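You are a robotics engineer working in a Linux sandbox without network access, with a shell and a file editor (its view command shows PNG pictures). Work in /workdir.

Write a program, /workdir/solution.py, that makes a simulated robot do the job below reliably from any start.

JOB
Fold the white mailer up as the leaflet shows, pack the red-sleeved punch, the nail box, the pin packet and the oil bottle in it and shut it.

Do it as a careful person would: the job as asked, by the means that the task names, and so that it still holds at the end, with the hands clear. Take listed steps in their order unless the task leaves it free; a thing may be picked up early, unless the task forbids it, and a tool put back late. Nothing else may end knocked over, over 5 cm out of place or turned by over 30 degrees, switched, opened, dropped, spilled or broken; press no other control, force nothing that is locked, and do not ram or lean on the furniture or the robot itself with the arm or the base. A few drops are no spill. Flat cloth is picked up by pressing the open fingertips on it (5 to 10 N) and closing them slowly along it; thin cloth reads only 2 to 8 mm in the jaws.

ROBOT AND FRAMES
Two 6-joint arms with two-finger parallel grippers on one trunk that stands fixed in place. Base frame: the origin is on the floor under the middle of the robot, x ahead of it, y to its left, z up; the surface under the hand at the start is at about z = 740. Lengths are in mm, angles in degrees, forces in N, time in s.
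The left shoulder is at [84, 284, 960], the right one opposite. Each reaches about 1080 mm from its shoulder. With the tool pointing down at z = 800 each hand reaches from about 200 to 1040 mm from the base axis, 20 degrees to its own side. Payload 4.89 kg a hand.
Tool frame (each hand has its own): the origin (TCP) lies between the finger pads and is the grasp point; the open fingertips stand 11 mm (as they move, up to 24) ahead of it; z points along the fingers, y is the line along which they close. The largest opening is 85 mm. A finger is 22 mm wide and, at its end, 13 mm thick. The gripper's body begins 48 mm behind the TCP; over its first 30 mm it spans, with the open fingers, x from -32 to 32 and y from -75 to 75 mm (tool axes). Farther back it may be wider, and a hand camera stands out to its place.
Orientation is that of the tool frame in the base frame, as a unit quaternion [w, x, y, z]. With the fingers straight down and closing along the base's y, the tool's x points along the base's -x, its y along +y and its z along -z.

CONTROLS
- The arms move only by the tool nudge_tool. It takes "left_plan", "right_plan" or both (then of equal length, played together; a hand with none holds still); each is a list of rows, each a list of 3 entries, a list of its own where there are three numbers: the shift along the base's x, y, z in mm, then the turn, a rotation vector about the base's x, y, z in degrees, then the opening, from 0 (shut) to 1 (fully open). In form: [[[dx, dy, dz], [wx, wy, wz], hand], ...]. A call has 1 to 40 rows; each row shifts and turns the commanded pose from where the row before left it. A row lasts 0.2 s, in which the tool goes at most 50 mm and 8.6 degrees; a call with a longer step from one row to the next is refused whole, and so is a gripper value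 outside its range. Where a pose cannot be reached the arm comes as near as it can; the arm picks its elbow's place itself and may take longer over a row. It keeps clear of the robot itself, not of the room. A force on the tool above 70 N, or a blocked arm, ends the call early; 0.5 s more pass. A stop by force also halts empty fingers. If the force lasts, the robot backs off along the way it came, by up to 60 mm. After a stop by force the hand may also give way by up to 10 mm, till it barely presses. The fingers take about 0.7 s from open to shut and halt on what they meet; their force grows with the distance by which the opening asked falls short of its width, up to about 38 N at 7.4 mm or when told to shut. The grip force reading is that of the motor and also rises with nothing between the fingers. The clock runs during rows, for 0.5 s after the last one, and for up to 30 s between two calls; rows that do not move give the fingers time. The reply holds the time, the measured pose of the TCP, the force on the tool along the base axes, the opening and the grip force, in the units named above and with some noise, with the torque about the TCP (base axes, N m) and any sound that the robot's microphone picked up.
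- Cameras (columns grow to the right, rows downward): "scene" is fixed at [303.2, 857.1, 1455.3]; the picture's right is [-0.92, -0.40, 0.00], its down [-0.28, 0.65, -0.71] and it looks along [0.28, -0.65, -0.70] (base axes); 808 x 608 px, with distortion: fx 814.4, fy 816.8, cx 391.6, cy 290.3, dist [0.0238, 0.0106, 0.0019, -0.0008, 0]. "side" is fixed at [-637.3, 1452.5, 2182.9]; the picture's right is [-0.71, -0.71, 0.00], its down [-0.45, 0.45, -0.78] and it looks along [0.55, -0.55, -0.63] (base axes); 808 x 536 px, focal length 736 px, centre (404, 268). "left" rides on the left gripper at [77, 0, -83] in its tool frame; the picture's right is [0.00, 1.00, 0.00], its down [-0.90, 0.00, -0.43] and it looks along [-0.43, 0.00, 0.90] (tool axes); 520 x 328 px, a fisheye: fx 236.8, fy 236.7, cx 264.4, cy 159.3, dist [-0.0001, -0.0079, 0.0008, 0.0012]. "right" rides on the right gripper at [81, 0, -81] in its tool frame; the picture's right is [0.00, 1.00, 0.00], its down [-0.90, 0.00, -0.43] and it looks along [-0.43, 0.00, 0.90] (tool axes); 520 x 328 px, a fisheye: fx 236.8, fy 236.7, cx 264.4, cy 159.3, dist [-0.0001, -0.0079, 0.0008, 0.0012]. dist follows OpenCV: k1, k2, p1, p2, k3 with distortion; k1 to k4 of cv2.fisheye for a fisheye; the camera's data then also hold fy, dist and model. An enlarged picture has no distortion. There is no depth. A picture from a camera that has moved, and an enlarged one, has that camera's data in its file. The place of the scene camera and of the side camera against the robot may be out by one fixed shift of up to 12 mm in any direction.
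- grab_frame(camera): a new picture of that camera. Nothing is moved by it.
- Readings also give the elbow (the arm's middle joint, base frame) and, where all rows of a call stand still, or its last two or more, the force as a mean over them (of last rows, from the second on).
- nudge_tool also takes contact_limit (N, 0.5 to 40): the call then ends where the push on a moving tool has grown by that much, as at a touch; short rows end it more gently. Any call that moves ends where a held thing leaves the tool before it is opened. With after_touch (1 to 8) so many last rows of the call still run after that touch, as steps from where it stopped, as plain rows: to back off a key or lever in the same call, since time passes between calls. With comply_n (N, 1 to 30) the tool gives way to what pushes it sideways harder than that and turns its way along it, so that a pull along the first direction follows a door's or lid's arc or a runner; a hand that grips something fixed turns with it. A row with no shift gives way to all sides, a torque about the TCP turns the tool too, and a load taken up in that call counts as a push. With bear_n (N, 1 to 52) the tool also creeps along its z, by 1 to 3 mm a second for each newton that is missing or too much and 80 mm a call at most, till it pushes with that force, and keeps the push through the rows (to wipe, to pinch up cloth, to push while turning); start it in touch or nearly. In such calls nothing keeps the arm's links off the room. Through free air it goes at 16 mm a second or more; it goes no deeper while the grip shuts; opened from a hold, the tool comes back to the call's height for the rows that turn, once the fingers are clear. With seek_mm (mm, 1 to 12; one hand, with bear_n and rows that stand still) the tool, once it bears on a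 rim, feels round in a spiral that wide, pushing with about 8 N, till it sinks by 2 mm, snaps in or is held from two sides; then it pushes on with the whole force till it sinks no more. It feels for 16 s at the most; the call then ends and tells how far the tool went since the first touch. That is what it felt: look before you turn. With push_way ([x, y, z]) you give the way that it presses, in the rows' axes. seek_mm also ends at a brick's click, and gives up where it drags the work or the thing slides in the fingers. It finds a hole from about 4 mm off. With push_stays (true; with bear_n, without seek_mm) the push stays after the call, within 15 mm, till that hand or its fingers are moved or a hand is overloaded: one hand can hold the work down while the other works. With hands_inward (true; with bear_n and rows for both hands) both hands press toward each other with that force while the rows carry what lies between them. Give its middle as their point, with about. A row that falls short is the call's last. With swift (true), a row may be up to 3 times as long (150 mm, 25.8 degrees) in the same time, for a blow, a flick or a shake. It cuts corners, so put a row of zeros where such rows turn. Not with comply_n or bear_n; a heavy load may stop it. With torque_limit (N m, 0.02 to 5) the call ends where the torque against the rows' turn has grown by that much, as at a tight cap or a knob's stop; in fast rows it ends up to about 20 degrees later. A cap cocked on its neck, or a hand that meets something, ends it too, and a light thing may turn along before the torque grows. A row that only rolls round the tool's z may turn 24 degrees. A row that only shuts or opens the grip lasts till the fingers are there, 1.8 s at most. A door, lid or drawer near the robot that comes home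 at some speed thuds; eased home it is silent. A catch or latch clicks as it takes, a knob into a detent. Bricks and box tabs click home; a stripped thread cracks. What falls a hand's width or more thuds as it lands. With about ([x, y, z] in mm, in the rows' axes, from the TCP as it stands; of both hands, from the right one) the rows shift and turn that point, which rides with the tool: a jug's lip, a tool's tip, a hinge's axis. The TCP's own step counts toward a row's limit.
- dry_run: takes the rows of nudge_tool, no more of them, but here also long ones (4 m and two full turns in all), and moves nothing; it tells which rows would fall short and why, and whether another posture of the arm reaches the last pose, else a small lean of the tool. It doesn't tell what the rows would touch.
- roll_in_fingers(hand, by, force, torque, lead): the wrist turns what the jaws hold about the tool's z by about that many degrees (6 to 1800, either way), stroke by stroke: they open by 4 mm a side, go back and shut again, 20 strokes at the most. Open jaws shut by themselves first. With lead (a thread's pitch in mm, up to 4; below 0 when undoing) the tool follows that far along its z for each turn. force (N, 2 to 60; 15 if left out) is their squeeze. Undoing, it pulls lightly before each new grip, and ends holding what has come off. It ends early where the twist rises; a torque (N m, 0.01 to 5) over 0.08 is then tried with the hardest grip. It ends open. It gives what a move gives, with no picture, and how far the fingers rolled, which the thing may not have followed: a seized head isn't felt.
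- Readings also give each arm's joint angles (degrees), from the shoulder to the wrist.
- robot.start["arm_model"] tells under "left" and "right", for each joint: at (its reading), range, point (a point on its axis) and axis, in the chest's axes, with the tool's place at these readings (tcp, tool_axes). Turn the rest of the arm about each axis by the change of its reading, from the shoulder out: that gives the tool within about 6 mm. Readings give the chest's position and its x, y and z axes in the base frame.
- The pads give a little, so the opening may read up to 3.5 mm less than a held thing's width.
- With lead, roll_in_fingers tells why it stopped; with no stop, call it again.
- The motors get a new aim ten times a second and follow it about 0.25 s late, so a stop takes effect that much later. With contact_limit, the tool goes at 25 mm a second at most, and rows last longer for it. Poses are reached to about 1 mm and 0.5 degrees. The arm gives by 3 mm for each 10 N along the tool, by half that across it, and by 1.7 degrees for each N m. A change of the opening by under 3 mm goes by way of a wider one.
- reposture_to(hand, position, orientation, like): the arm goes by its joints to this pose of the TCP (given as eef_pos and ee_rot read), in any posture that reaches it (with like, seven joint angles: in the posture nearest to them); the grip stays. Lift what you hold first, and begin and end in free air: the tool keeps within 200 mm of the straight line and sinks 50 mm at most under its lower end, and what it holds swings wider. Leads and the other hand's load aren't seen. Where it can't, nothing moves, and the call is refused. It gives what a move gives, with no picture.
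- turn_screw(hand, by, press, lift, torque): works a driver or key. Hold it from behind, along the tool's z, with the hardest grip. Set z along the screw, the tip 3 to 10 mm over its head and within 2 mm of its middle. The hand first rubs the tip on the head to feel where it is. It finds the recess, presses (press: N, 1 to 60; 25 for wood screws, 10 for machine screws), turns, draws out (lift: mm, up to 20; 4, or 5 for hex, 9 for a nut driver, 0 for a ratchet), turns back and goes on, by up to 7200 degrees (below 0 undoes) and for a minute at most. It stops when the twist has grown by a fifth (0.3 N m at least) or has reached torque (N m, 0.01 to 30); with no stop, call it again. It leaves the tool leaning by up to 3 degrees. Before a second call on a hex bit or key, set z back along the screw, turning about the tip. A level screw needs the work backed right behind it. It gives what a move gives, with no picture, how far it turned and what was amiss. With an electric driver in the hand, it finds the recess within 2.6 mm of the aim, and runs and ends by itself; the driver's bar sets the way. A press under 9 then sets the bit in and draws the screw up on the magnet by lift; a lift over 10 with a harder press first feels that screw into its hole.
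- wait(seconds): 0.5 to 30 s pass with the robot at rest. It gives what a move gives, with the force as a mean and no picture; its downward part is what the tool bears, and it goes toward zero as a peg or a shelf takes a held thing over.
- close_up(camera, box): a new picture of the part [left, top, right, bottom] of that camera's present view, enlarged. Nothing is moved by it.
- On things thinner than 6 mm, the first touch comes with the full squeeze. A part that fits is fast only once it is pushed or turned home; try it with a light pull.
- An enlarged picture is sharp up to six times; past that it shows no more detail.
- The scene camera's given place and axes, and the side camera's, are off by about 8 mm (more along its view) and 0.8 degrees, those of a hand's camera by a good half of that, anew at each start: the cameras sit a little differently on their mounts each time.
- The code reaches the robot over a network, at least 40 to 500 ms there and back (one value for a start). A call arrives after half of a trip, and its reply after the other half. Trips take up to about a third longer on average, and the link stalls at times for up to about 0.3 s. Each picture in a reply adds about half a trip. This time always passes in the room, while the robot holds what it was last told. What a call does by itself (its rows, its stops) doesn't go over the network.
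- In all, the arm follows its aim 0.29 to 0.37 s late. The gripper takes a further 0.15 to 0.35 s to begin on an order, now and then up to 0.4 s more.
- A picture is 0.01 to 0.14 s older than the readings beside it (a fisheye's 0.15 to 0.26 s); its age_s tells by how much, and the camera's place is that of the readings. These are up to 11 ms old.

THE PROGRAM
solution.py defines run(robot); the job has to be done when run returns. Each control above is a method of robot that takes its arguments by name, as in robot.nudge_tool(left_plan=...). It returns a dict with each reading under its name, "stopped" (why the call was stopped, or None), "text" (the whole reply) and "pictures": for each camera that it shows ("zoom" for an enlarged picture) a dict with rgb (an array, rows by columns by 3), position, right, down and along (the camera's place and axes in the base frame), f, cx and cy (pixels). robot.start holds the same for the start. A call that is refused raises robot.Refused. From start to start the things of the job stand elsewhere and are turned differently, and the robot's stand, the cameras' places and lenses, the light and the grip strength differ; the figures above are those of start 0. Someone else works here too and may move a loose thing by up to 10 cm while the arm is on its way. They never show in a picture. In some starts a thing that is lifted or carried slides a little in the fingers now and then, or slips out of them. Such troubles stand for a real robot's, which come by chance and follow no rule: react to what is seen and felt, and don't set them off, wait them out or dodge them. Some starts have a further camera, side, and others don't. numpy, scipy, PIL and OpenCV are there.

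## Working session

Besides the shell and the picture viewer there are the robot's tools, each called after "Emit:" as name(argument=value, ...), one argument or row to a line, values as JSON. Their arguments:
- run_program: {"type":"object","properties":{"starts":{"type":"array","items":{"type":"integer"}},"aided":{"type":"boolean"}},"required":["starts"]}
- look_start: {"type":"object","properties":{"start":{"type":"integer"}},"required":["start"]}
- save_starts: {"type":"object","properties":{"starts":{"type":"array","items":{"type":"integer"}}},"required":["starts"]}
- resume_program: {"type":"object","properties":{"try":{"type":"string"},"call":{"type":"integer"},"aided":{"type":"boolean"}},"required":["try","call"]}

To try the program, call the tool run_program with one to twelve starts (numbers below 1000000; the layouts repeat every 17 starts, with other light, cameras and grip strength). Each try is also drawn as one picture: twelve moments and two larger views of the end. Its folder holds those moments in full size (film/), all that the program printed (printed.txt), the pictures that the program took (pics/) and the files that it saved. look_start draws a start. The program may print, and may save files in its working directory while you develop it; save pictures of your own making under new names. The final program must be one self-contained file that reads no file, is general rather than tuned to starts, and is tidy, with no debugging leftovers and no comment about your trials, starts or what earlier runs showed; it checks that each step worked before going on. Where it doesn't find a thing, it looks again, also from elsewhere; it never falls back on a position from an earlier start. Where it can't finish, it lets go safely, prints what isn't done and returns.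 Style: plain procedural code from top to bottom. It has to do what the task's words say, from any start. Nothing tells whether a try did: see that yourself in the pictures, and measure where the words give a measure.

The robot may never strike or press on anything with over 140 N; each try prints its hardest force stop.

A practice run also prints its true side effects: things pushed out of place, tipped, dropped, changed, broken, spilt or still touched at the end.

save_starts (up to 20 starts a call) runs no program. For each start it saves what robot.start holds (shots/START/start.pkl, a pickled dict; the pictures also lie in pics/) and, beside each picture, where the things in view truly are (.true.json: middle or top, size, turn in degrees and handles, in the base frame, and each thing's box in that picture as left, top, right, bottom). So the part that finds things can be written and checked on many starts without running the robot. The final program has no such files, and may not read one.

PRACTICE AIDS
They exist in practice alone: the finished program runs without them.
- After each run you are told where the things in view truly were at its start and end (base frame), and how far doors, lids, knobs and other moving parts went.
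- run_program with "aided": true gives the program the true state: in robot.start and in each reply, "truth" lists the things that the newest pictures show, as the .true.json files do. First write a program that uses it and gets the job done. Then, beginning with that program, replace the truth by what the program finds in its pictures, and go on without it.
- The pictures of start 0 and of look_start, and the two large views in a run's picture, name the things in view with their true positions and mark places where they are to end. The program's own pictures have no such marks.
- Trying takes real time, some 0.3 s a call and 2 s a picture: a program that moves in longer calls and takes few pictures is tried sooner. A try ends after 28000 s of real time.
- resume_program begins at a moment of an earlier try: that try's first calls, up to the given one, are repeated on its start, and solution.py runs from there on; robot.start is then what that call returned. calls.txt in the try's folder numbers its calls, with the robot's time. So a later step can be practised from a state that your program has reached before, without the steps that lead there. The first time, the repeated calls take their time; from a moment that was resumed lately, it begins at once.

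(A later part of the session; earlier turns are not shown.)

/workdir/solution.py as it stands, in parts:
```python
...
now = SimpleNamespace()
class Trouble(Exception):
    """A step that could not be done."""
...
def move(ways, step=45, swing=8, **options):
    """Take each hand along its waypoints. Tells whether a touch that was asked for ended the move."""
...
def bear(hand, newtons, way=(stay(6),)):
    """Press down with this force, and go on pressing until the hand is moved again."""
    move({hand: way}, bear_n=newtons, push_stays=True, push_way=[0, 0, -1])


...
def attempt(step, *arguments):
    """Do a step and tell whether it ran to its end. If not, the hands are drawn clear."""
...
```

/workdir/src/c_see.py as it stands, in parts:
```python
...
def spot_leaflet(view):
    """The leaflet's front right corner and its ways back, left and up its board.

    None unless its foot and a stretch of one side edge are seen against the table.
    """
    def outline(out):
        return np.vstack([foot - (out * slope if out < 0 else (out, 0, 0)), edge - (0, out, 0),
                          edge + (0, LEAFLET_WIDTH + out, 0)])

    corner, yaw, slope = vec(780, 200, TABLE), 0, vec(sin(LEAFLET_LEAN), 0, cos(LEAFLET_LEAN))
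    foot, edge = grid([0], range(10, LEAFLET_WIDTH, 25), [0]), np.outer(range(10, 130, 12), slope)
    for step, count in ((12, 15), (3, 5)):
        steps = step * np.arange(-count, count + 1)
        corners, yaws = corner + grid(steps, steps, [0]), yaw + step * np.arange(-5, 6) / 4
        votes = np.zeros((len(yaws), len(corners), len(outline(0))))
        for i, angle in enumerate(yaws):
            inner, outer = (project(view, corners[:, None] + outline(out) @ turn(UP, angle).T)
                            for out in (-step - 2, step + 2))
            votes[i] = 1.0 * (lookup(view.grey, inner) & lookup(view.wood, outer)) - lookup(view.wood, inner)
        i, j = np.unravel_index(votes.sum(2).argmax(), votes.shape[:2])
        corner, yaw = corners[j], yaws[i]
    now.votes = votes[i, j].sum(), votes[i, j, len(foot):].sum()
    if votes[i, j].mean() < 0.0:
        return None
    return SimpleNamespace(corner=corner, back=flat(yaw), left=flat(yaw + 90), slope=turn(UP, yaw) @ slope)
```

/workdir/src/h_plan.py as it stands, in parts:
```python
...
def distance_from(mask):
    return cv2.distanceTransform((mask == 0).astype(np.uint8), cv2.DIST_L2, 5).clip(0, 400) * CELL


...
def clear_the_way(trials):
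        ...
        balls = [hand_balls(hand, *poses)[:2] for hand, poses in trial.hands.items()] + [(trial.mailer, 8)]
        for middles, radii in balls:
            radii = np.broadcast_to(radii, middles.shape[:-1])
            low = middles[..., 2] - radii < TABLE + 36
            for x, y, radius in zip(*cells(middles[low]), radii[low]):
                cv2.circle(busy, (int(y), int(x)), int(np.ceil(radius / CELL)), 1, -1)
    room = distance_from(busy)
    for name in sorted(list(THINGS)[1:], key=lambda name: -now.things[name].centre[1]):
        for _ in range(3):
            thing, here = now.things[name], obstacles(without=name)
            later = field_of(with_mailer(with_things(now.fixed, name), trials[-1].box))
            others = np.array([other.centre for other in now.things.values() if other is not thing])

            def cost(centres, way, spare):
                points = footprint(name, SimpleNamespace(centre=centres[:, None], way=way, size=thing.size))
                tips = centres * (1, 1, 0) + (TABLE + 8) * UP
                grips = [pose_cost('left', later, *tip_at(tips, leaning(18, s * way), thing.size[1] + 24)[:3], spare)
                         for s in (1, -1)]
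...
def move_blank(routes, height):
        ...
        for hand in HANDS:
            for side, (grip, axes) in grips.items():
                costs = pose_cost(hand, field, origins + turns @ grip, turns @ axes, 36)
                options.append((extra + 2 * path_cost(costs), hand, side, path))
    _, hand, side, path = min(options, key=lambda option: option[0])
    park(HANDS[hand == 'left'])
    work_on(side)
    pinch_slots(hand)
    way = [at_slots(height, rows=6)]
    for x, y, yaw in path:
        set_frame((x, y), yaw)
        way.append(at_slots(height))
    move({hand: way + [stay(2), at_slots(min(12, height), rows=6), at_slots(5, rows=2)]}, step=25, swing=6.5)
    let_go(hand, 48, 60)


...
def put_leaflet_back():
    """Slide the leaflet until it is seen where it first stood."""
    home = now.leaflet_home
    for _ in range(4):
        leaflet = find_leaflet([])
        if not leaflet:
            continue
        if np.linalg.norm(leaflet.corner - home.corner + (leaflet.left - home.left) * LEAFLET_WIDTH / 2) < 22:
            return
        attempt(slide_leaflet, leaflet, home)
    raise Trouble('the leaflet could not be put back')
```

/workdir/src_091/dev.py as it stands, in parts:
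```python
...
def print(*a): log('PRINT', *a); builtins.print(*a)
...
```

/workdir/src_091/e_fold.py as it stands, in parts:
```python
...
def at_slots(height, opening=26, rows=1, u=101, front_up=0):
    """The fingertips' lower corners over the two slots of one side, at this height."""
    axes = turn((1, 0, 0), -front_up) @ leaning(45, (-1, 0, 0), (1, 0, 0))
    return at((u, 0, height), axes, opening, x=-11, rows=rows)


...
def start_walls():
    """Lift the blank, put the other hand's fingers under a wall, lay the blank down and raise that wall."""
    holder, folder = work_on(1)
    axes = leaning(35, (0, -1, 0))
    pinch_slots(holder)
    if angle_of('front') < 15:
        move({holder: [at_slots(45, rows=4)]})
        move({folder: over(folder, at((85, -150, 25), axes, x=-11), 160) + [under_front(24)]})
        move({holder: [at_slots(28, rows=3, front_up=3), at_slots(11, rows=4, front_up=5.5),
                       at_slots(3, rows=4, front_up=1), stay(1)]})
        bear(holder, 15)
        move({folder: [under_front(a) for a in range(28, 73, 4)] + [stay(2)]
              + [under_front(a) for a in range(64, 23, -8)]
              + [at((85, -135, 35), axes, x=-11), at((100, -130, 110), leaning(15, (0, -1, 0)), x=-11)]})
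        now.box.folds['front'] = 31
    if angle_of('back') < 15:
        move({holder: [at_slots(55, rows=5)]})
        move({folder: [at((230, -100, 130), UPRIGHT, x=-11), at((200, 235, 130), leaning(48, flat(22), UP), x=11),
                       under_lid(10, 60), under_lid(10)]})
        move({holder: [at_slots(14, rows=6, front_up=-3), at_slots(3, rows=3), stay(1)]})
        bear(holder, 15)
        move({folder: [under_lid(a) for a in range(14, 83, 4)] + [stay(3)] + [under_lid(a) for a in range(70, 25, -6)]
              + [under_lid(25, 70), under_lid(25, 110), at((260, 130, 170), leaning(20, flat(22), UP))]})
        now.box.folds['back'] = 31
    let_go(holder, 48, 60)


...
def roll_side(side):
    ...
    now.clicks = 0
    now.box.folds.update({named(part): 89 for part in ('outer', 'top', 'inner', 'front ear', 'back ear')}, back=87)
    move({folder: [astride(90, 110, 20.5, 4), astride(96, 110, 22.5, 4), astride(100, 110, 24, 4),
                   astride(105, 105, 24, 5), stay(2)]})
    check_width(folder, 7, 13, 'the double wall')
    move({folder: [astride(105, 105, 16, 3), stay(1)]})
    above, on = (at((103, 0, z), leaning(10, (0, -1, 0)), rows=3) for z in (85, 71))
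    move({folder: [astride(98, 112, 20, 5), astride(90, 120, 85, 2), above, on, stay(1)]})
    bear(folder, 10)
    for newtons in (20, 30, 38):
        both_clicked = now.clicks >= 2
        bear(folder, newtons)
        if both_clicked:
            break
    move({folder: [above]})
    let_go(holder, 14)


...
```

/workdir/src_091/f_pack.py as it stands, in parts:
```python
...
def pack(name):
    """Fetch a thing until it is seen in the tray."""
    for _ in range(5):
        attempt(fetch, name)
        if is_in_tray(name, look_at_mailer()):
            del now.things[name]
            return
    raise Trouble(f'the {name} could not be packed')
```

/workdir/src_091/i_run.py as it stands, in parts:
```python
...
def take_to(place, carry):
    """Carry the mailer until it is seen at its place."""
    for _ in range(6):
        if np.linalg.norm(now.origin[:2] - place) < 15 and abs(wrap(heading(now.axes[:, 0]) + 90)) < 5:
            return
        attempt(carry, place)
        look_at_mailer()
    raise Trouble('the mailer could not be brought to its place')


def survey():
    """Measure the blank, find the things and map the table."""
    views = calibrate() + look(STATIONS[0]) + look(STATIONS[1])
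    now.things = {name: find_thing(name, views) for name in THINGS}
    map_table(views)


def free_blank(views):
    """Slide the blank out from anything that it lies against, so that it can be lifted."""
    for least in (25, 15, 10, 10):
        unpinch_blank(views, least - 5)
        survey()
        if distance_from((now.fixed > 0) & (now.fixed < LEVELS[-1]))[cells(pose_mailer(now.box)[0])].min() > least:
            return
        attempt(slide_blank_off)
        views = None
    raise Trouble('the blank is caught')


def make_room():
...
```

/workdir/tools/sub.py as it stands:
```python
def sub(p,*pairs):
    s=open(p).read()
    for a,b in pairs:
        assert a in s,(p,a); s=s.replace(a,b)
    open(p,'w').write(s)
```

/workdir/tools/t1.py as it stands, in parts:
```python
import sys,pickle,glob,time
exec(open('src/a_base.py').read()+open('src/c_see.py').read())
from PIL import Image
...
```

```bash
cd /workdir && cat tools/sub.py && python3 - <<'EOF'
exec(open('tools/sub.py').read())
sub('src/c_see.py',
 ("""    now.votes = votes[i, j].sum(), votes[i, j, len(foot):].sum()
    if votes[i, j].mean() < 0.0:
""","""    if votes[i, j].mean() < 0.45 or votes[i, j, len(foot):].sum() < 5:
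"""))
sub('src/e_fold.py',
 ("move({holder: [at_slots(45, rows=4)]})","move({holder: [at_slots(8, rows=4), at_slots(45, rows=8)]})"),
 ("move({holder: [at_slots(55, rows=5)]})","move({holder: [at_slots(8, rows=4), at_slots(55, rows=9)]})"),
 ("""    bear(folder, 10)
    for newtons in (20, 30, 38):
        both_clicked = now.clicks >= 2
        bear(folder, newtons)
        if both_clicked:
            break
""","""    for newtons in (10, 20, 30):
        bear(folder, newtons)
    if now.clicks < 2:
        bear(folder, 38)
"""))
sub('src/h_plan.py',
 ("""        for _ in range(3):
            thing, here""","""        for _ in range(6):
            thing, here"""),
 ("way = [at_slots(height, rows=6)]","way = [at_slots(8, rows=4), at_slots(height, rows=height // 6)]"))
sub('src/i_run.py',
 ("        for _ in range(4):\n            attempt(step, *arguments)","        for _ in range(8):\n            attempt(step, *arguments)"),
 ("    for _ in range(6):\n        if np.linalg.norm(now.origin[:2] - place)","    for _ in range(8):\n        if np.linalg.norm(now.origin[:2] - place)"),
 ("""        survey()
        if distance_from(""","""        views = None
        if not attempt(survey):
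            continue
        if distance_from("""),
 ("""        attempt(slide_blank_off)
        views = None
""","""        attempt(slide_blank_off)
"""),
 ("raise Trouble('the blank is caught')","raise Trouble('the blank was not seen to lie free')"))
sub('src/f_pack.py',("    for _ in range(5):\n        attempt(fetch, name)","    for _ in range(9):\n        attempt(fetch, name)"))
EOF
./mk2; grep -n "def free_blank" -A14 solution.py; cat runs/093_start874/printed.txt | tail -40; cat src/g_shut.py
```

```text
def sub(p,*pairs):
    s=open(p).read()
    for a,b in pairs:
        assert a in s,(p,a); s=s.replace(a,b)
    open(p,'w').write(s)
1764 solution.py
1711:def free_blank(views):
1712-    """Slide the blank out from anything that it lies against, so that it can be lifted."""
1713-    for least in (25, 15, 10, 10):
1714-        unpinch_blank(views, least - 5)
1715-        views = None
1716-        if not attempt(survey):
1717-            continue
1718-        if distance_from((now.fixed > 0) & (now.fixed < LEVELS[-1]))[cells(pose_mailer(now.box)[0])].min() > least:
1719-            return
1720-        attempt(slide_blank_off)
1721-    raise Trouble('the blank was not seen to lie free')
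1722-
1723-
1724-def make_room():
1725-    """Choose where to fold the first side, where the last and where to pack, and clear these places."""
# ---------------------------------------------------------------- shutting the lid
# Here the lid's lean is counted from the upright toward the front wall.

def lid_way(lean):
    return vec(0, -sin(lean), cos(lean))


def on_lid(lean, reach):
    return vec(0, 61, 62.5) + reach * lid_way(lean)


def on_tuck(lean, bent, reach, u, face=0):
    return on_lid(lean, 115) + reach * lid_way(lean + bent) + face * lid_way(lean + bent + 90) + (u, 0, 0)


def fold_wings():
    """Grip both wings from above, turn them in and lower the lid until they are between the side walls."""
    def at_wing(side, lean, bent, opening=0, away=0, rows=1):
        work_on(side)
        outward = vec(cos(bent), 0, 0) + sin(bent) * lid_way(lean + 90)
        axes = pointing(outward, -lid_way(lean) * cos(12) - outward * sin(12))
        return at(on_lid(lean, 76) + (96.8, 0, 0) + 26 * outward - away * axes[:, 2], axes, opening, rows=rows)

    def both(*poses):
        move({hand: [at_wing(side, *pose) for pose in poses] for hand, side in zip(HANDS, (-1, 1))})

    lean = angle_of('back') + angle_of('lid') - 88
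    bent = {side: angle_of(name) for side, name in ((-1, 'left wing'), (1, 'right wing'))}
    sides = dict(zip(HANDS, (-1, 1)))
    move({hand: over(hand, at_wing(side, lean, bent[side], 36, 60), 240)
          + [at_wing(side, lean, bent[side], 36, rows=3), at_wing(side, lean, bent[side], rows=4), stay(2)]
          for hand, side in sides.items()})
    for hand in HANDS:
        check_hold(hand, 1.5, 6, 'its wing')
    both(*[(0, a) for a in range(6, 97, 6) if a > min(bent.values())])
    both(*[(a, 95 if a < 40 else 92) for a in range(4, 57, 4)], (56, 92, 0, 0, 10))
    now.held.clear()
    both((56, 90, 24, 0, 3), (50, 90, 24, 70, 3), (20, 60, 24, 110))
    now.box.folds.update({'lid': 34, 'left wing': 86, 'right wing': 86})
    for hand, side in sides.items():
        work_on(side)
        move({hand: [at((210, -50, 250), UPRIGHT, 24)]})


def back_up(hand):
    """Stand the open fingers behind the back wall, so that the light box cannot slide away."""
    z = unit((0.3, -0.72, -1))
    axes = pointing(np.cross(np.cross(z, (0, -1, 0)), z), z)
    move({hand: [at((-270, -20, 200), UPRIGHT, 76)]
          + [at(point, axes, 76, x=11, rows=rows) for point, rows in
             (((-240, 110, 120), 1), ((15, 100, 80), 1), ((15, 80, 42), 3), ((15, 62.5, 42), 4))] + [stay(1)]})


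def crease_tuck(hand, lean):
    """Grip the tuck from the side and bend it in."""
    def at_tuck(lean, bent, opening=0, away=0, rows=1):
        way = lid_way(lean + bent)
        axes = pointing(way, vec(-cos(22), 0, 0) + sin(22) * way)
        return at(on_tuck(lean, bent, 46, 74) - away * axes[:, 2], axes, opening, rows=rows)

    aside = leaning(50, (1, 0.7, 0), (0, -1, 0))
    move({hand: [at((230, 20, 230), aside, 76), at_tuck(lean, 0, 76, 60), at_tuck(lean, 0, 76, rows=3),
                 at_tuck(lean, 0, rows=7), stay(2)]})
    check_hold(hand, 1.5, 6, 'the tuck')
    move({hand: [at_tuck(35 + a / 10, a) for a in range(5, 71, 5)]
          + [at_tuck(43.5, 85, rows=4), at_tuck(44.7, 97, rows=4), stay(3), at_tuck(38, 50, rows=8)]})
    now.held.clear()
    move({hand: [at_tuck(38, 50, 24, rows=3), at_tuck(38, 50, 24, 60, 2), at((200, -50, 220), aside, 46)]})
    now.box.folds['tuck'] = 50


def shut_lid():
    """Crease the tuck, steer it behind the front wall with one finger and press the lid down."""
    def finger(point, lean=20, opening=46, which=1, rows=1):
        axes = leaning(lean, (0, -1, 0), (1, 0, 0))
        return at(point, axes, opening, y=which * opening / 2 * np.sign(-axes[1, 1]), rows=rows)

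    def behind_tuck(bent, above=0, rows=1):
        return finger(on_tuck(33 + 0.22 * (bent - 45), bent, 38, 35, -1.5) + above * UP, rows=rows)

    fence, folder = work_on(-1)
    back_up(fence)
    if angle_of('tuck') < 30:
        crease_tuck(folder, angle_of('lid') + angle_of('back') - 86.5)
    move({folder: [finger((150, -70, 195)), behind_tuck(45, 25), behind_tuck(45, rows=3)]
          + [behind_tuck(a) for a in range(50, 116, 5)]
          + [stay(1), finger((35, -47, 82), rows=6), finger((35, -49, 70), rows=5), stay(1)]})
    resync(fence)
    move({folder: [finger((35, -6, 85), 0, 72, -1, 6), stay(1)],
          fence: [shifted(fence, now.axes @ (0, 25, 10), 3), shifted(fence, now.axes @ (100, 40, 100), 3)]})
    move({folder: [finger((35, -6, 66), 0, 72, -1, 8), stay(1)]})
    bear(folder, 12, [stay(15)])
    move({folder: [shifted(folder, 15 * UP, 5), shifted(folder, 100 * UP, 2)],
          fence: [at((-220, 20, 200), UPRIGHT, 76)]})
    now.box.folds.update(back=91, lid=87, tuck=92)
```

```bash
cd /workdir && ls runs/093_start874 | head; cat e/leaf3.py | head -60; ls -t e | head -5
```

```text
calls.txt
data.pkl
film
film.png
log.txt
printed.txt
solution.py
trace.txt

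DEV.k = 0
@hook('move')
def dev_move(f, *a, **k):
    try: return f(*a, **k)
    finally:
        m = DEV.T['white mailer']; DEV.k += 1
        if getattr(DEV, 'loud', 0): log('R', fm(measured('right')[0]), fm(force('right')), width('right'), 'L', fm(measured('left')[0]), fm(force('left')), 'M', fm(m['centre']), m['yaw'], *[f"{k[:4]}:{fm(DEV.T[k]['centre'])}" for k in ('left inner wall', 'lid', 'leaflet') if k in DEV.T and DEV.T[k]['t'] == DEV.t])
@hook('strip_blank')
def dev_strip(f, l):
    DEV.loud = 1
    try: f(l)
    finally: DEV.loud = 0; scene_shot(300)
@hook('find_leaflet')
def dev_leaf(f, views):
    l = f(views); L = DEV.T.get('leaflet', dict(centre=[0, 0], yaw=0)); c = vec(*L['centre'][:2], TABLE) + turn(UP, L['yaw']) @ (210, -96.5, 0)
    log('leaflet', l and f'{fm(l.corner[:2])} {heading(l.back):.1f} pinched {pinched_length(l)}', 'true', fm(c[:2]), L['yaw'] + 90); return l
@hook('push_leaflet_off')
def dev_push(f):
    DEV.loud = 1
    try: f()
    finally: DEV.loud = 0; scene_shot(300)
opt.py
leaf3.py
leaf4.py
leaf2.py
leaf.py
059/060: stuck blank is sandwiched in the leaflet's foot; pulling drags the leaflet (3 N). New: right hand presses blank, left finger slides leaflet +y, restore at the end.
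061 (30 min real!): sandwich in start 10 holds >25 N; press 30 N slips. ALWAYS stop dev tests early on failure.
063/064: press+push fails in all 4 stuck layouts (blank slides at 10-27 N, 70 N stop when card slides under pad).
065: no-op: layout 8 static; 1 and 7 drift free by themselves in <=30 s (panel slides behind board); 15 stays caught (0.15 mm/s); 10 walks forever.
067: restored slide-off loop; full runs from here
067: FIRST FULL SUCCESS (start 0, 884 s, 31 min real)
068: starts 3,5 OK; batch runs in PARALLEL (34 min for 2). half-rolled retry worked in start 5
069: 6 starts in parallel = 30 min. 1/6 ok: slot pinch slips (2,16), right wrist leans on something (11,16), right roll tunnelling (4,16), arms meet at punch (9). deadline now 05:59
069: room WALL ~10 mm behind table back edge (x=926 in layout 16); front-wall lay-down needs hand pitch ~4 deg (pinch pops out)
```

```bash
cd /workdir && tail -40 runs/093_start874/solution.py; tail -30 runs/093_start874/log.txt | cut -c1-200
```

```text
def dev_in(f, name, views):
    v = f(name, views); T = DEV.T.get(name)
    log('in tray', name, v, f"{fm(now.axes.T @ (T['centre'] - now.origin))} y{T['yaw']} t{T['tilt']}" if T else ''); return v
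@hook('make_room')
def dev_room(f):
    DEV.places = f(); return DEV.places
def keep_state():
    d = {k: copy.deepcopy(v) for k, v in vars(now).items() if k in ('mount', 'wood', 'calibrated', 'fixed', 'inland', 'origin', 'axes', 'side')}
    d.update(box=plain(now.box), things={n: plain(t) for n, t in now.things.items()}, places=getattr(DEV, 'places', None))
    with open('states.pkl', 'ab') as f: pickle.dump((DEV.n, zlib.compress(pickle.dumps(d))), f)
def restore(robot, blob, n):
    d = pickle.loads(zlib.decompress(base64.b85decode(blob))); DEV.n = n; DEV.places = d.pop('places')
    vars(now).update(robot=robot, reply=robot.start, held={}, clicks=0, rehearsal=None, **d)
    now.box = SimpleNamespace(**now.box); now.things = {n: SimpleNamespace(**t) for n, t in now.things.items()}
    now.aim = {hand: (*measured(hand), min(FULL, width(hand))) for hand in HANDS}
    return DEV.places
real_run = run
def run(robot):
    try: real_run(Proxy(robot))
    except Trouble as e: print('STOP', e); withdraw()
    except Exception: log(traceback.format_exc()[-900:]); builtins.print('CRASH')
    dump()
def real_run(robot):
    first, second, third = restore(robot, b'c%1Fs3wT_0o&WLlUZ6msSi5Q=Dur?pDvexPB*`2uwSiIsyDcl1rftgPPf61@m6p|QS}tidF1LZj_1VW%Wvz&h;jylD7fld$smi5Rz`Bcn!{Q=5;Gggp|LUsb|NWjhXFBPebk3P`eseqT*YmtBwKMHxntXC*ax(22f8RZ0YiyrN&F&e0^O`j)Q}%zYZe7)x>Y3iY;iisFXI#Hx&AQezZrZTAv#n*_x|U6;o+;O_YhAIXeSPP;4J$fR_ojL#*q2Q8Oln`5zR10)rkdMR)|lm~?o@MXcGH-qakr<ElX@ns?A+ARs#h7isxGyCTl!bW^^7?`wP?|zg~P)BpQf75)bj1tl$x3s5;Zk@q@9VB{9ip2*0tS`>`WymCJ)m;A$dgh??27H#-HTU`!d(q&~x~Tmep;`*R^!Eu1sy~nQ+sZ4eg!!W+unw{w@>cCsXCNoqOQ6C6DvEWphsI*!SeiKmO1DZ!WoaM(Z;#)c@^;mmj_M{NegfPI+$gS=&C*f6Esid+e=0w)7wWWc%Y|`&;_;wj^hG|B18Z_xr!kcmDHZOW&+N=5r_hc;`FE4BXfB!~RdtJf@-JJztpr_O-3`cOHLn-wPMF_W#!j%eJ0!+rs|z+ctiE+sf8d)0m!#Yvhh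;Yaiu~kw0L@l8fHBao!KMG(7UdCy$%(*xUj8@4dFW!M<C^w`^=(?{(#-ad+5PUr@93`)lTX<dXh7-*fe*;o&#yYaGtc``ur!Ii#U_`;VL0*1o!>eWk}A_~K>BF?Z<SWTNZ&@rVAs0000000000000000000000000000000000000000000000000000000000000000000000000000000000000000000000000000000000000000000000000000000000000000000000000000000000000000KJ_*b5tV0gG1}WdDAhI+5tUbiqij~SZTjdtymjDA`Ei-lK}1w0EpxW1kX^4dy3e(ZUOT*XU~^+)@J{*fULvBhNH<BhsjzLYH10lk<lGO9gI|&R;Tw$&gHOuO_Ye`4G~FWIB;BUM_Px>^yw3;ji^joc<-Yi7<E;a~lAjL|5tTIEBHbk2rouM9(s=E2`o3r!{GHqv!;Q=Lj!V?kOd%pFX}U$aNxDt>_k7Ufc)QZ{HhAyzl*Idoj!rZVPLuoO-O>qi|I`u@l_cFD-6Gv2-KIlrxE^PxpO@Wv(DT)mrnjMHlzrCwq;c?Md3#Tj&sk^6&+CYYN|J7nZjo+M?a&7kUK_64t;g5;9Ect_r_XQ5KHsC#^fnx7pY?uOzPDc9W=sBi0TEG2(hbrrY8;#|`+QE~;QiLkPCw@Vo&EfD`uv8?&NdG=)Ku*G&xhXU^nJ4=@x{K6%YR=(L{!vtdvt@A@4Yh7FnGCaaZ_UCe(O%@Ug>TPIXl+t?3(UdZ$qh<wlI3T^Y3%|K3XF`b`TL2HQk=A12@V(-yr+ELiYLkgl>{<wjNifpZn0Sk;QkP)A!X@BBG*p#r`d_!J8Ay_Wq6R^Ubo)>+P-9<7s`)L!XyUpU05>wZXXVa}N<w(Yj*)XA+Hr+Y@tM?Urr6-QH+Dj@IWo^!aH0n&D_)8;s{Z-%mtTl&;u+pKS5HiK)N;taPh={H)J$==0F}wZiKB+Mv?gUFbgd5)m2iiv3?mq&G*mM>j~fNH?jPzc#4!wujm0hlq%bwRrzm?S0l`XnmeTpNrP77pBiAW1sWy^DZKy$ZHsUMEZ*KkM{E$`W&==olwu^sQz;|l-~9z_W656M3J>+;5*Vc5_4XCQ2M-dxBc}&J%=M6=WZyy?NROX9wMU9t=;pO^lj<u(wC&qC2EK6jM=#xN^g6V`@D~csNk0E{eje<XxaNM>1)ys>F=e_N^v@OL+NdgdY@k;A_~-wzW+=t-v49iN$I=NH)H;_L8Z6f#6G`5MC7ZxcfTzCOnO%Ow?xC>zw)&~o8Ep?`#eNMbjZ2}UQcWpcuD%H^tALiUmMKO+i!B8|A&akvyMH#kzSL2Aw8d1yXQxIZEys={igSMtVKkW-Lk!Zl;h#Iq+dxtmwv+626Gf^pC=I!S+n1mD2=fe@Bc$$@%}fZ|CadLptoY~^AsYAakWE-OB19Tt6}hWiH5;nOD{`5lb)6M+TcjV-sfY8D2B~=`zYx!X}mS()#1dPSAQ$LF1;lERC-!^T>6g0*9Ox{vCq?qC`L{F{jt)K(qw6z96$d#Q9JY-={4yW((}@fq{pOhOJA41B*pn_gQ`^f{9Yo8L6iS9T{=dZB2ALU%0~Y&G4=OvNxzbQF8xIMfz&U3OZu9$L;Cv|zUFhbQtopt5mj~iajqZl`f;xx|GERZ2mj;j!z<2S>~r?xd(NIb<m^ivU-LOzsrPvn5mi~6o;cB3y#EC0J<_|RsnQYF75gVjW2_y0e@N`;dsF&vzOVa`%3+^RC88>+W6x~qgVx$T$4h@<EqL)b>1gS2X@XQ^-M#yFiMx0In(yn*t6cW^Od_iAl24s3oh*I8YI|y?G((yu9c48P9wv>qx(0?5T?4=6`?`H8r+uy?q6%%<-Z|1~(n-?$t(Lv-lin>ID;+6Kmd44k^`H5^Zr{pnpU)$r3Tx?eb<&yAsnRT|R(h{A-Mad@W27n4Bx$Vm$j(0|9@)wFb^B9}`+NZrRX~gPe^feGnk$_log(qI!RVChK3hao#w~cUQ955bM><RTkThHRpme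;%*9OBY=Y3v4L}ggR;6+k{G+#Pf`ml7mbh7jTX{IzonkMnJ!NQgMK3_&eWz@O9{Frp1R4>hwJ|fMLPLocO-Y>mRdbf0}bfh#{;%kG!Rl+_u6Hys7=he%k1(GFQAe|@GNoPu@O0%R|>Ali)=@@B>G)WrEYd!~7Df_&Hh)UG#H~vbxLb_DCL`p~>mClvsN@qx?NGD1sNbix}B~6u%;5DBMR!RGO4G|T&+M&Oe{!&^jHAxpsjnetjInr6uhosrk2c_eszmSfTj^;I=L#ecVZXu!~HRJ8;q^qT?q|2p+(nV5(G+#Pf`ml7mbh7jTX{Izon#OBBhgOOEyo!hn)!Wx9Ew^^`EwiTn{#t3NbfvUN`j~W~R4>hwJ|fMLPLocO-Y>mRdN;569EnQZ=NpMAf_C(^Szmp4<Su`1*LCva$E^o;{k62jn*66`=`v}7WJwoD=Sg+anbN7!EU8xFHJ_tX$@|<vL;>6R@J+JE{&x9uyZ+L;d-s*{<6<lQv8W%D`mw1Wqx!L`AG7+gs~^MqvCL~eN2}8Jc>@uR(pMkuv>w^HRyMitUA}Ag<<h0{^M%&NCoYi^(nqCprMc1>)}|*;;WeL)sD^#Mg(#Nw_HDBIc5ajn{)FuB2KjlX?Cbi>CinKOiDZ|zKe|AEyvW-2=!H_F)v@P%=^W`S=|jBcvoY1O&zp&=uHL@CwZ8M^Ps#@WjqI$yJ$_(UduEe+`~Fv?yS)9;dTYzTN9D(PR`RK{r4RF(&qh_#K5r$esIJ+!#kzK1m$me&F4@#*_V|HaZL+V)%qBmuYh|Rn+%<5XbhiAQ*L*gw%J#YIHlnhrW$&%lHO;qLOP||nUG-PR+vB@-ugGlj1G}z|e3v&pahCjerv2PAula0J74CCQH&Ib)S$v0V?(MR-w_8`eP(FKn*Y4|NU$4z<@?E>Hj(nFlK5?4;b-}fJPUdTa##HG(cWoyMRqLYd@|b;_?Cmz$+iq*w;>z0NZI3R^Z1P>ZuQImF`gOsMJ+=1N26@frs8#Vk*YpsLTI(~Pk<I;#Z0e_FPd{CCd%W$@D`j7sGn>5a(M85~Ir-H4?DIDCYlFPzbCjxlpS%8!V%o|@e<yqUS=rOiS}UK4=N@+rT$b77ZI6D;=q@LpdY66P#<IP~@S4w&iNQYC+)Y*3%4hD9O}$Gt^G?|X_SkEWy9O56-&5jla@T-mbeHv<Iz4Y=+1|r>&F4tOWS_h4r3!21qI>0I`yMNK={;84rR;H`d#vB@=WcS>zy-#4S<k6k`rJhOygFX<IjorMGgVydaWs3Z-;1r^@8@o^eqXlfT~41<H=NM(>UQ+;n$Lxc!9G((#vVtv$NIh4?k4MNW)y3e^_=JQd3CSxn$HEP@_nX?jXjQTkM(sj^n0=0P1e`UDAq3PInQ_Re#t)Xnb&*{s*3lSDmwN!+CA3S$#6GWU(cwRyPQ7f`6u>y&%EYy5LLR*R28wu(e1ImhLOHbhP%o7dPc?E<t+n0vcD%KectnT6TIfLA62-|R5h{3(eAOnhLO9;`dV|P*k%2ml(l=lWq)4^=WgUvW&2E36?+`*9_#DN>1!Cdo2;)jSBhOue^1I+?C(qA+>Jx2rhTSri#?8hkM;HC+)dWk0WH-ox9t6b{XK)}?@Qs_4R6)5&s2@E$I<VxzV@fSzMQ+s`Z}Pc+-3cq!7KJ}x4&<Yb2koF4f{;h8hdPJkM*@b-A&flXfE|Gr=NGe*?#Vsb2qY8`aV-N#~z#6V|`s_eeF+oll3*4OTEim2X3&xE~w8v^R+=&CGRs;d+f2fJ=WJ{KCsDuD2rX*I?!Z)U2yr{`Fw5AR;l|;afm%Ox5xUL`TDxd?k4N&=a<hepJs1!yuUW6Dsi7FF0sdE_gG&u|G*}{Tvof>IC!+Z&GG%(psKWerZ~kOo84pm_e}IP^W9C>f7_&-c3F>`b({6rIeuRoRF$;P6vx<OvwN)np2>kte!A>-S&y4_o72b6ae8h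;Rmwh7Tw{;T?y>$`Q~K|jxSOp1?o_$$vK}|<^BU=6XZE?g_L<@wdu)D>_1~I0u*u&p<6U;2*I=K^W1lJRvB&23SpOYB{kNvvP1b)CkX<eZ<-E^C>~XR7SYJ!-z$Witm&-!A?lVz3_P98EtgrK_uO;VhvcBdgyIgAJxX(lfVvmcr$ND;-2R8XL>~hJK+ddPGj6E*i9_wo`>+5{Fo2;+L%r2KwIqfr1ZtQV!_gG(p`M@UM$S#*ux$HBMckFR-_gG&aUtfdS-DG{Oe0I51%3+_0Mvpx%{vPY=;~&`MdUm;FO1;lS`D2fZyT|%(m+0%`yPK^4jtRS53Z>j<B7d>R#ouH7w@VIe@-%k2Bucf<ME+xsi@(SE?@H+oxSOp1#uU3;Y^B&|qF}MdrP*WM0(X=3-~VHmi>=uEOcXr!xHNmLdyu`!x)JPhF%@&4i3*E7F5MoF+~f{+xu}Y@&qRgC9+z^D58h;Uxp<1P&qU#3k4wGB2XC?l^Ynf;xz9x5V~@*Wk2MsR-sh(FnJAjrWA-?n^zXpLJ`+V3d(0lklm4AVz0X9^#~!oC@uPo7QSLL5nb>3YIDYi+EUJAbG8cQy9><UV9Y(RwL}p`;+2i=pztgb$Ok_Uxc(8#zjvM_u4ztfh#fd%E5HI?7Ug$m(6)*M}@uTkph3qp?abu4WKl(lqbf1ZeAA5}W(f5%c`%F}t*ki<xzR&pGXQI-@9wUDAeaO!~6O}&p81bU-Q~CCps61ki5ij~a=DpAQzMtM`qVkA6M!e|zT<$*W`+WKsny9>Dj}agGJ~(op^?hC6=hMg0MCBEGjQAM2&-y;D@9X+LpFWl*DzDgM#D}}j%k1}SeIM8Nb@%<As2pRD5fA!4tMA9@_v!Te__D0`d!llTJw{w)zds+?YNGOvJx1Id{Qgc<&H(@b00000000000000000000000000000000000000000000000000000000000000000000000000000000000000000000000000000000006=-V?_}pcQk|*gJrh>7ZERhcN={53)>LzQDtSbAsyQ{gX-w0LmnFyCkxEY6p6Gghd`WLG0000000000000000000000000000000000000000000000000000000000000000000000000000000000000000000000000000000000000000000000000000000000000000000000000000000000000000000000000000000000000001hQhF#6eE@)POl&jz3;^M=&j3)K*k=GRtG6*XKiFpgaaF9%^4e!D-=E7q1Bi=K?boix-16<SscmMT0hFUsZP-v_ZoAlL0LZAM4P&1H#7QM>82bz$ZYpWJ*k=GJPr9YM3<LlON4NBG0|5ZS(JkF)AOJu(x}`4}2mla{Zt0ML0080WmJS;T01%FD=_D)q03hzdo_j1?+I3X)0YI!p@O>iomQFVi0K{1o-^(Xk+BGx!03g;P_`Yj<OJ^Af0OBl)*T;}8?K(aB03g;Pcnu?aOX~~-0PuILJle0xmUhjLJ^(;K2ko=HrIvvJ0EKZkTDG)nVe|n23gjL?>y|bf2mla{Y-!ik(FXvCK#LW90D#cCl2+sa03y&~MIQi^vmmc2SHgb-yX$5v@&KT$h27^O@3e25t^5H%IrF=*5xh<)0KkAKUMIAaw~Nms0IF5F?O)i}U1FyJRFiVrKK2;^a+SmOvCjbD5Bm%NQ0y}RlqdEX0Ll~l3;^YceFlK?#6AN+d19Xdpgg%7yQ_fMX8<tA-P*?s$h|HAAbRfB?kgbox&VOaxm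){E0lC)&07TE-+Mxn+uL}T(p1ZZf1>{~A01!QQYbRO3bFT{kh@P{xT}K5kv(o^8$Yr*6dhjyW1pq|P-P)PK%WO3OAaa?lofW*ybpZg;bGP>N;AOTN01&y%*470tb6o&H^xUnTAH2*~0{|kI*;*@jnd<@wueUKbK(}^b@G@HsARMo4_8Y2SvlY0^P6G%>cXpRYVRoDCt~y;;TfWO|HGpt*i-$b&+UzJd9Mz%4$|<wc0K(BNo}S3fYqNuFINJ>Xh3j>;xy~c6%?`5RCXc<@Z~)a#cTTss*(0yb4zl5;I`(F}0aOFsLfzsHkGwWJ$cCFd_71b*)yVJLm+x|Z?ytDt*Fdr87U~vvd*rp*K{njvvA2oi?@AN)F-9>0P`K&N7T@oY*JcOVaFfU0VUE8meQ&&Om*2N9-{t(=Uw$6jxB)0!owLOcdgQg)K{njvv3Ho`?@E5od$gVO`?)FK<^0@VejeMn0Vs@qj5j-5yvrl6%?`5RCXc<t9DkdB&fE0gnb%JG{oIuAa(?bFKaXwP02D?));pXne%vFk%?`5RCXc<t9DkdB&fBD2qwJ*L&rSI*=jZ<N^Vr4>Kw<P_z1!L1eI9vjc90D>dF&nL_}lbz-X=FXdzZ6syWh`E`7Y<@{_^wK#tlGW^ke;gXNzC*$ZNBMY`Do|?=Z*Trl0dRxzE|VoPFE<es0QlIY0N8pT{<C017kR*+SjoA&<N^JIIEcJoXNA{B8O<Z<FUOWbbnJZTI`RDc|M%++Thk+qeNJOr5iZy2ZmDd2M!(4L5o09p?Dk^mE=O&s)ge<?P$;_j6Oe%N^?edg!41JjMY~m}X}Sb&Drixp{4NkPSC^>>cL#+w^nZCeK^Q-sSAu?)P(3zRTsizYgB$e2;Me6sE)3LfPW3qjK}y>>wL%^4L4f@we&cyiK0BkiE;<x83jOrhJ$4bAS1HY~uzXxL)Vn4cS6_i>K%2wb_9-+~l!$nB#BL&v~0XZy|e^vv0fK&rSI*=jZ<N^Vr4>Kybazxf{BLy2Ued^V;kn8*cR2JIwL7>F2!l7~0f19ND{^ecSzhZpwE#KlhiP$2M*Ng41&h9!zhcy~VR~^V;kn8*cR2JIwL7>F2z=4eoRHE@$6%zn`1(UCz(_<>#@D8-U>K@25zlw@|nE^xV8QJIIC`J@yWB{B8O<Z#{-Kb&g&3E@$6%zn`1(UCz(_<>#@D8-U=Zr#HpkL*3%K+`KkB$cCFd_6~LYZTdNHJ%%=Qj$QUHXWw?epPTYs&d>ej=dq0&fZ*z!O_}a&@%-GpHap0Mn>_Xob^LAmId46NHg%3&_AY1NcE6vS@?Fl){pIJejT?aAn$w$N@1bt7m7CXQ2ib6w$KGL%zl}fVt;f)&&aoTv-bufooAO=G&;8}+u}$W>0D|jqHf5Hx#S3%u+Uy`3Zt~bW%<;GJ=e+e8+SECAS-U*qw)_3ul;?7O?k_)&Z88A}t~<Rc_8#gMH|OTH*+Dkk<gs^{<8R~7dFwH>sdMbIc6r2Y_xrgi&*l8wUw$6jWUdP!828-gNzNYX7GIs4*JcOVaFfU0VUE9zKj*E-(1y;j%iiS?x83jOraYJPbAS1HY?BE<Fumz>pY2_l?`&~PZeE)mWW!A!dxtsxHvOEpeGF~t9J{Pt9&y|Kes0QhIY0N8pT{<t>jDU7mvip(bY~BBi<7x|ZFZ0iH+k$G=J?zAbKZIkZRi}k>|Gvl+x>oS%5ynC_m`i?Hkkkfqr36AbMD4MXNx;>^V;kn8*cL0JIwL7@#nnt7~0f1c3HbT;<o$!+?3~Xe(o<nk8Lv71rW@1=NyAs&K~L(-<+G*W(V1DlgHj+j=zmR=dH)khR(6e-sKUu-S6k7JeTuxfBAWAlL<gDb<VlZr#pM7Tf8|pugwm!;U<s0!yJDbf6iN<gD`cDUDhs-xb1#FH|4pUpZm+tW1Gx%0R+?RoTppo?4fLN!>ze_ZFZ0iH+k$G=J?zAbKZIkZRi}k>|Gvl+x>oS%5ynC_m`i?Hkkkf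)8U-^JU_jK_7->N=C#>DHr(W~cbMaE<Ij2Pa}cJ^vCG=!5x3p%=cYWD^K*asd2ExpE`VUVopYZpXAfnI2R@yf*JcOVaFfU0VUE9zKj*E-(AnqMMYz$~yFB8y`~BRM=W>4TFF%iMG64wYe&^ihh3PG{x40)augwm!;U<s0!yJDbf6iN<gUCL|F3Mx*X78Q!{kbX6<^0@VejeLot_vU>k8So_q1zqy*gMSexAEt^^*M;_bL=AgK9%fU9&y|Kes0QhIY0N8pT{<t02D`r+a31UJIwL7@#nntIf(3Y?4tZWm6lPq*6-)0JeTuxfBAWAlesQ{(kt?@cbMaE<Ij2Pa}e3**hTn#D%ra{;<o$!+?3~Xe(o<nk8LsmC|?GiHwk<EZTvZJeGVe~9J?sLPo=|qC;fhI%6B<G_m`i?Hks=Js7xWA_YQOXZTvZJeGVe~9J>g=PbGVoN8EP5pPTYr&d>ej=dn#D0F^J~R!6bjkv-?F&p~9LV;AN3sciP%Nxz?)@?Fl){pIJeP3F1)s#C<9oo~A%d(K;*gUCL|F2e6q$=>A=x83jOraYJPbAJW8zX4P~LtAa)IdA(pi0pIhqI@mr?gDqRQ~`*W67G$!?cRLQId<9Kr*d!y8|~MfpI6K-yR}?ML_|bHL_|bHL_|bHL_|bHL_|bHL_|bHL_|bHL_|bHL_|bHL_|bHL_|bHL_|bHL_|bHL_|bHL_|bHL_|bHL_|bHL_|bHL_|bHL_|bHL_|bHL_|bHL_|bHL_|bHL_|bHL_|bHL_|bHL_|bHL_|bHRIKiMW@3#k)tOq}Gj92sjj2ziW+&$+CngVTs<}OtJfb_*oSNM<rfHn~WcGGz#*&NPxN+VOwlqBQ!zYiM@Yvje&Yqv2`~Bm)8}v6w&hxll)3`hAYc9Ca+S)qrBbW5Q*0R6vo#8j@mtFbG3;*{Om-e6g>$7hh9)7dG|H%*ReEIB4`e*)n%=JHc=R^JT=g+_E+G%I>H(b2BZ_DCK>;Gv*$0>5Tdi$nMShZ&L%Jq6<d&VzsS#e`3IlgD&`V}p!Th^uSl|Rp#d{4*mE&r$g&HmIKa!Y!~t!`VHO19`PbZnhH|MIopuTTHN_|6S_ZTnY-PJH=?&D-B`er3X{b!*x?onJcZd!Kwd^&f-I?{@UMwi}Y2we|&STjh^TU+7!ES=X>))f>)*j!IuhZ(Y`9j{U;JV<x`xmUEfI)0erqt^Ee)*HcfwbL-d_UUF{35$RuFv!S!q{SAhidnfPymzSO2;IQ-sI@feKzkJ8PzxKv)ckUT^{kHb@%=I_EYsslAhkoQ-;HcHDt8(9v!=`@fON*}kne%5HX<z1`x8r+9uKxUEXSo+S%)Ut0oAK`_e7x@2w_kVul*8>`&VDP#eB<=n?m6+7&ebQ|zkcA2*m3L7Z_j)A7bC8n{WiRQ$&o#0ZgcLW4I6qUb|&SIPQN=$=-AM{B5D8U#1*aWo$FdtqrW##`^1uC-`;s!!{(FjTz%(78wc!<g}v$b=ALmkw`@AZb<ex(!B?Ie|Ev0=*ALG5^1N62(;rARUG{Y+-qf~!Rh#?XGxr}}d+%Cn*nO8<-*!uDs_Fcu+NRoWdE-~Mt?z7UU(xDZ__eS8w70JFmImjZy}7Nky><Qi*7f?!Q+vj?otxUeEqz<YC68OQXwkx9VgFB4jr`Hp<VnsgN#8p?liOR`R@b^8+7FKY2H98Y`&5JdV{d2r$BoX1_QRuJZ;XAx!TN_TUHa-R|NMG=jr-^8^}d;Yqdx!jrT_TMwKeHCD*5fEi<?eun%<pCekc9QkIuOK<o+2qIluf}`9BBbePra@ad<~tdu@lj7q)i#dP|bGr{98__Vka*{BOyh^j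;kPMgP|h@s`Yd>%U&R?#+prx8$6r6Pu1b@Rr>7=gXGd-=60!S!4f&bat+8_4St2+&1#>#K&7Q>6+u_p7c+5pP#<|kmp<S?3bRqZ|-*|W!{prnoh`mOHLX4`M3Vxb%%UQ<Rh<Rb;}BU-^{rsW7D@}YWhQJi}QC;H(=j_Ltnbfz4QeQJ}%v{b;PB+Qyb3s|DFM94g', 88)
    DEV.shots = False
    for k in range(20):
        var = k % 4
        hand = "right" if var == 3 else "left"
        if var in (0, 3): park(HANDS[hand == "left"])
        t = true_box(); set_frame(t.origin, heading(t.axes[:, 0])); work_on(-1 if var == 3 else 1)
        try:
            pinch_slots(hand); g = now.reply[hand + "_grasp_force"]; w = width(hand); now.held.clear()
            o = 0 if var == 2 else 26
            if var == 1: move({hand: [at_slots(8, rows=4), at_slots(45, rows=8)]})
            else: move({hand: [at_slots(45, o, rows=4)]})
            m = DEV.T["white mailer"]; r1 = (width(hand), m["centre"][2], m["tilt"])
            move({hand: [stay(10)]}); m = DEV.T["white mailer"]
            log("TEST", var, "grip", g, w, "->", r1, (width(hand), m["centre"][2], m["tilt"]), now.reply[hand + "_grasp_force"])
            move({hand: [at_slots(12, o, rows=4), at_slots(5, o, rows=2)]}); let_go(hand, 48, 60)
        except Trouble as e: log("TEST", var, e); withdraw()
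95 237s    * real_run:1921<run:1903 row 1 (left hand): the held thing left the tool; the commanded pose i
96 239s TEST 0 grip 28.2 37.0 -> (26.1, 741.0, 0) (26.1, 741.0, 0) 0.2
104 266s TEST 1 grip 28.5 36.8 -> (36.8, 777.0, 4) (36.8, 777.0, 4) 27.7
112 286s TEST 2 grip 27.9 36.9 -> (36.9, 789.0, 1) (36.9, 789.0, 1) 28.4
121 312s TEST 3 grip 27.5 37.0 -> (37.0, 787.0, 1) (37.0, 787.0, 1) 28.8
130 342s TEST 0 grip 28.6 36.9 -> (36.9, 786.0, 1) (36.9, 786.0, 1) 28.5
138 363s TEST 1 grip 27.9 37.0 -> (37.0, 786.0, 1) (37.0, 786.0, 0) 27.9
146 383s TEST 2 grip 27.7 37.0 -> (37.0, 787.0, 1) (37.0, 787.0, 1) 28.1
155 410s TEST 3 grip 27.9 37.0 -> (37.0, 787.0, 1) (37.0, 787.0, 1) 28.4
164 438s TEST 0 grip 28.1 36.7 -> (36.7, 786.0, 1) (36.7, 786.0, 0) 28.1
172 460s TEST 1 grip 28.8 37.1 -> (37.1, 787.0, 1) (37.1, 787.0, 1) 28.3
180 480s TEST 2 grip 28.1 37.1 -> (37.1, 784.0, 0) (37.1, 784.0, 0) 28.0
189 507s TEST 3 grip 27.3 36.7 -> (36.7, 787.0, 1) (36.7, 787.0, 1) 27.8
198 534s TEST 0 grip 28.3 37.0 -> (37.0, 787.0, 0) (37.0, 787.0, 0) 28.2
206 555s TEST 1 grip 27.7 36.8 -> (36.8, 785.0, 1) (36.8, 785.0, 1) 27.9
214 574s TEST 2 grip 28.0 36.9 -> (36.9, 787.0, 0) (36.9, 787.0, 0) 28.1
223 604s    * real_run:1921<run:1903 row 2 (right hand): the held thing left the tool; the commanded pose 
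224 606s TEST 3 grip 28.1 37.0 -> (26.3, 742.0, 0) (25.9, 742.0, 0) 0.0
233 632s    * real_run:1921<run:1903 row 3 (left hand): the held thing left the tool; the commanded pose i
234 635s TEST 0 grip 28.3 37.0 -> (36.3, 742.0, 0) (26.0, 742.0, 0) 0.1
242 656s TEST 1 grip 28.2 37.0 -> (37.0, 786.0, 1) (37.0, 787.0, 1) 27.6
250 675s TEST 2 grip 28.2 36.6 -> (36.6, 786.0, 1) (36.6, 786.0, 0) 27.8
259 708s TEST 3 grip 28.5 36.7 -> (36.7, 787.0, 1) (36.7, 787.0, 1) 28.3
```

```bash
cd /workdir && ./mk2 && grep -nE "DEV|now.votes|truth|open\(|pickle" solution.py; python3 -m pyflakes solution.py 2>&1 | head; awk 'length>120' solution.py | wc -l; python3 -c "
import importlib.util
spec=importlib.util.spec_from_file_location('S','solution.py'); S=importlib.util.module_from_spec(spec); spec.loader.exec_module(S); print('ok')"; cp -r src src_094
```

```text
1764 solution.py
python3.13: No module named pyflakes
0
ok
```

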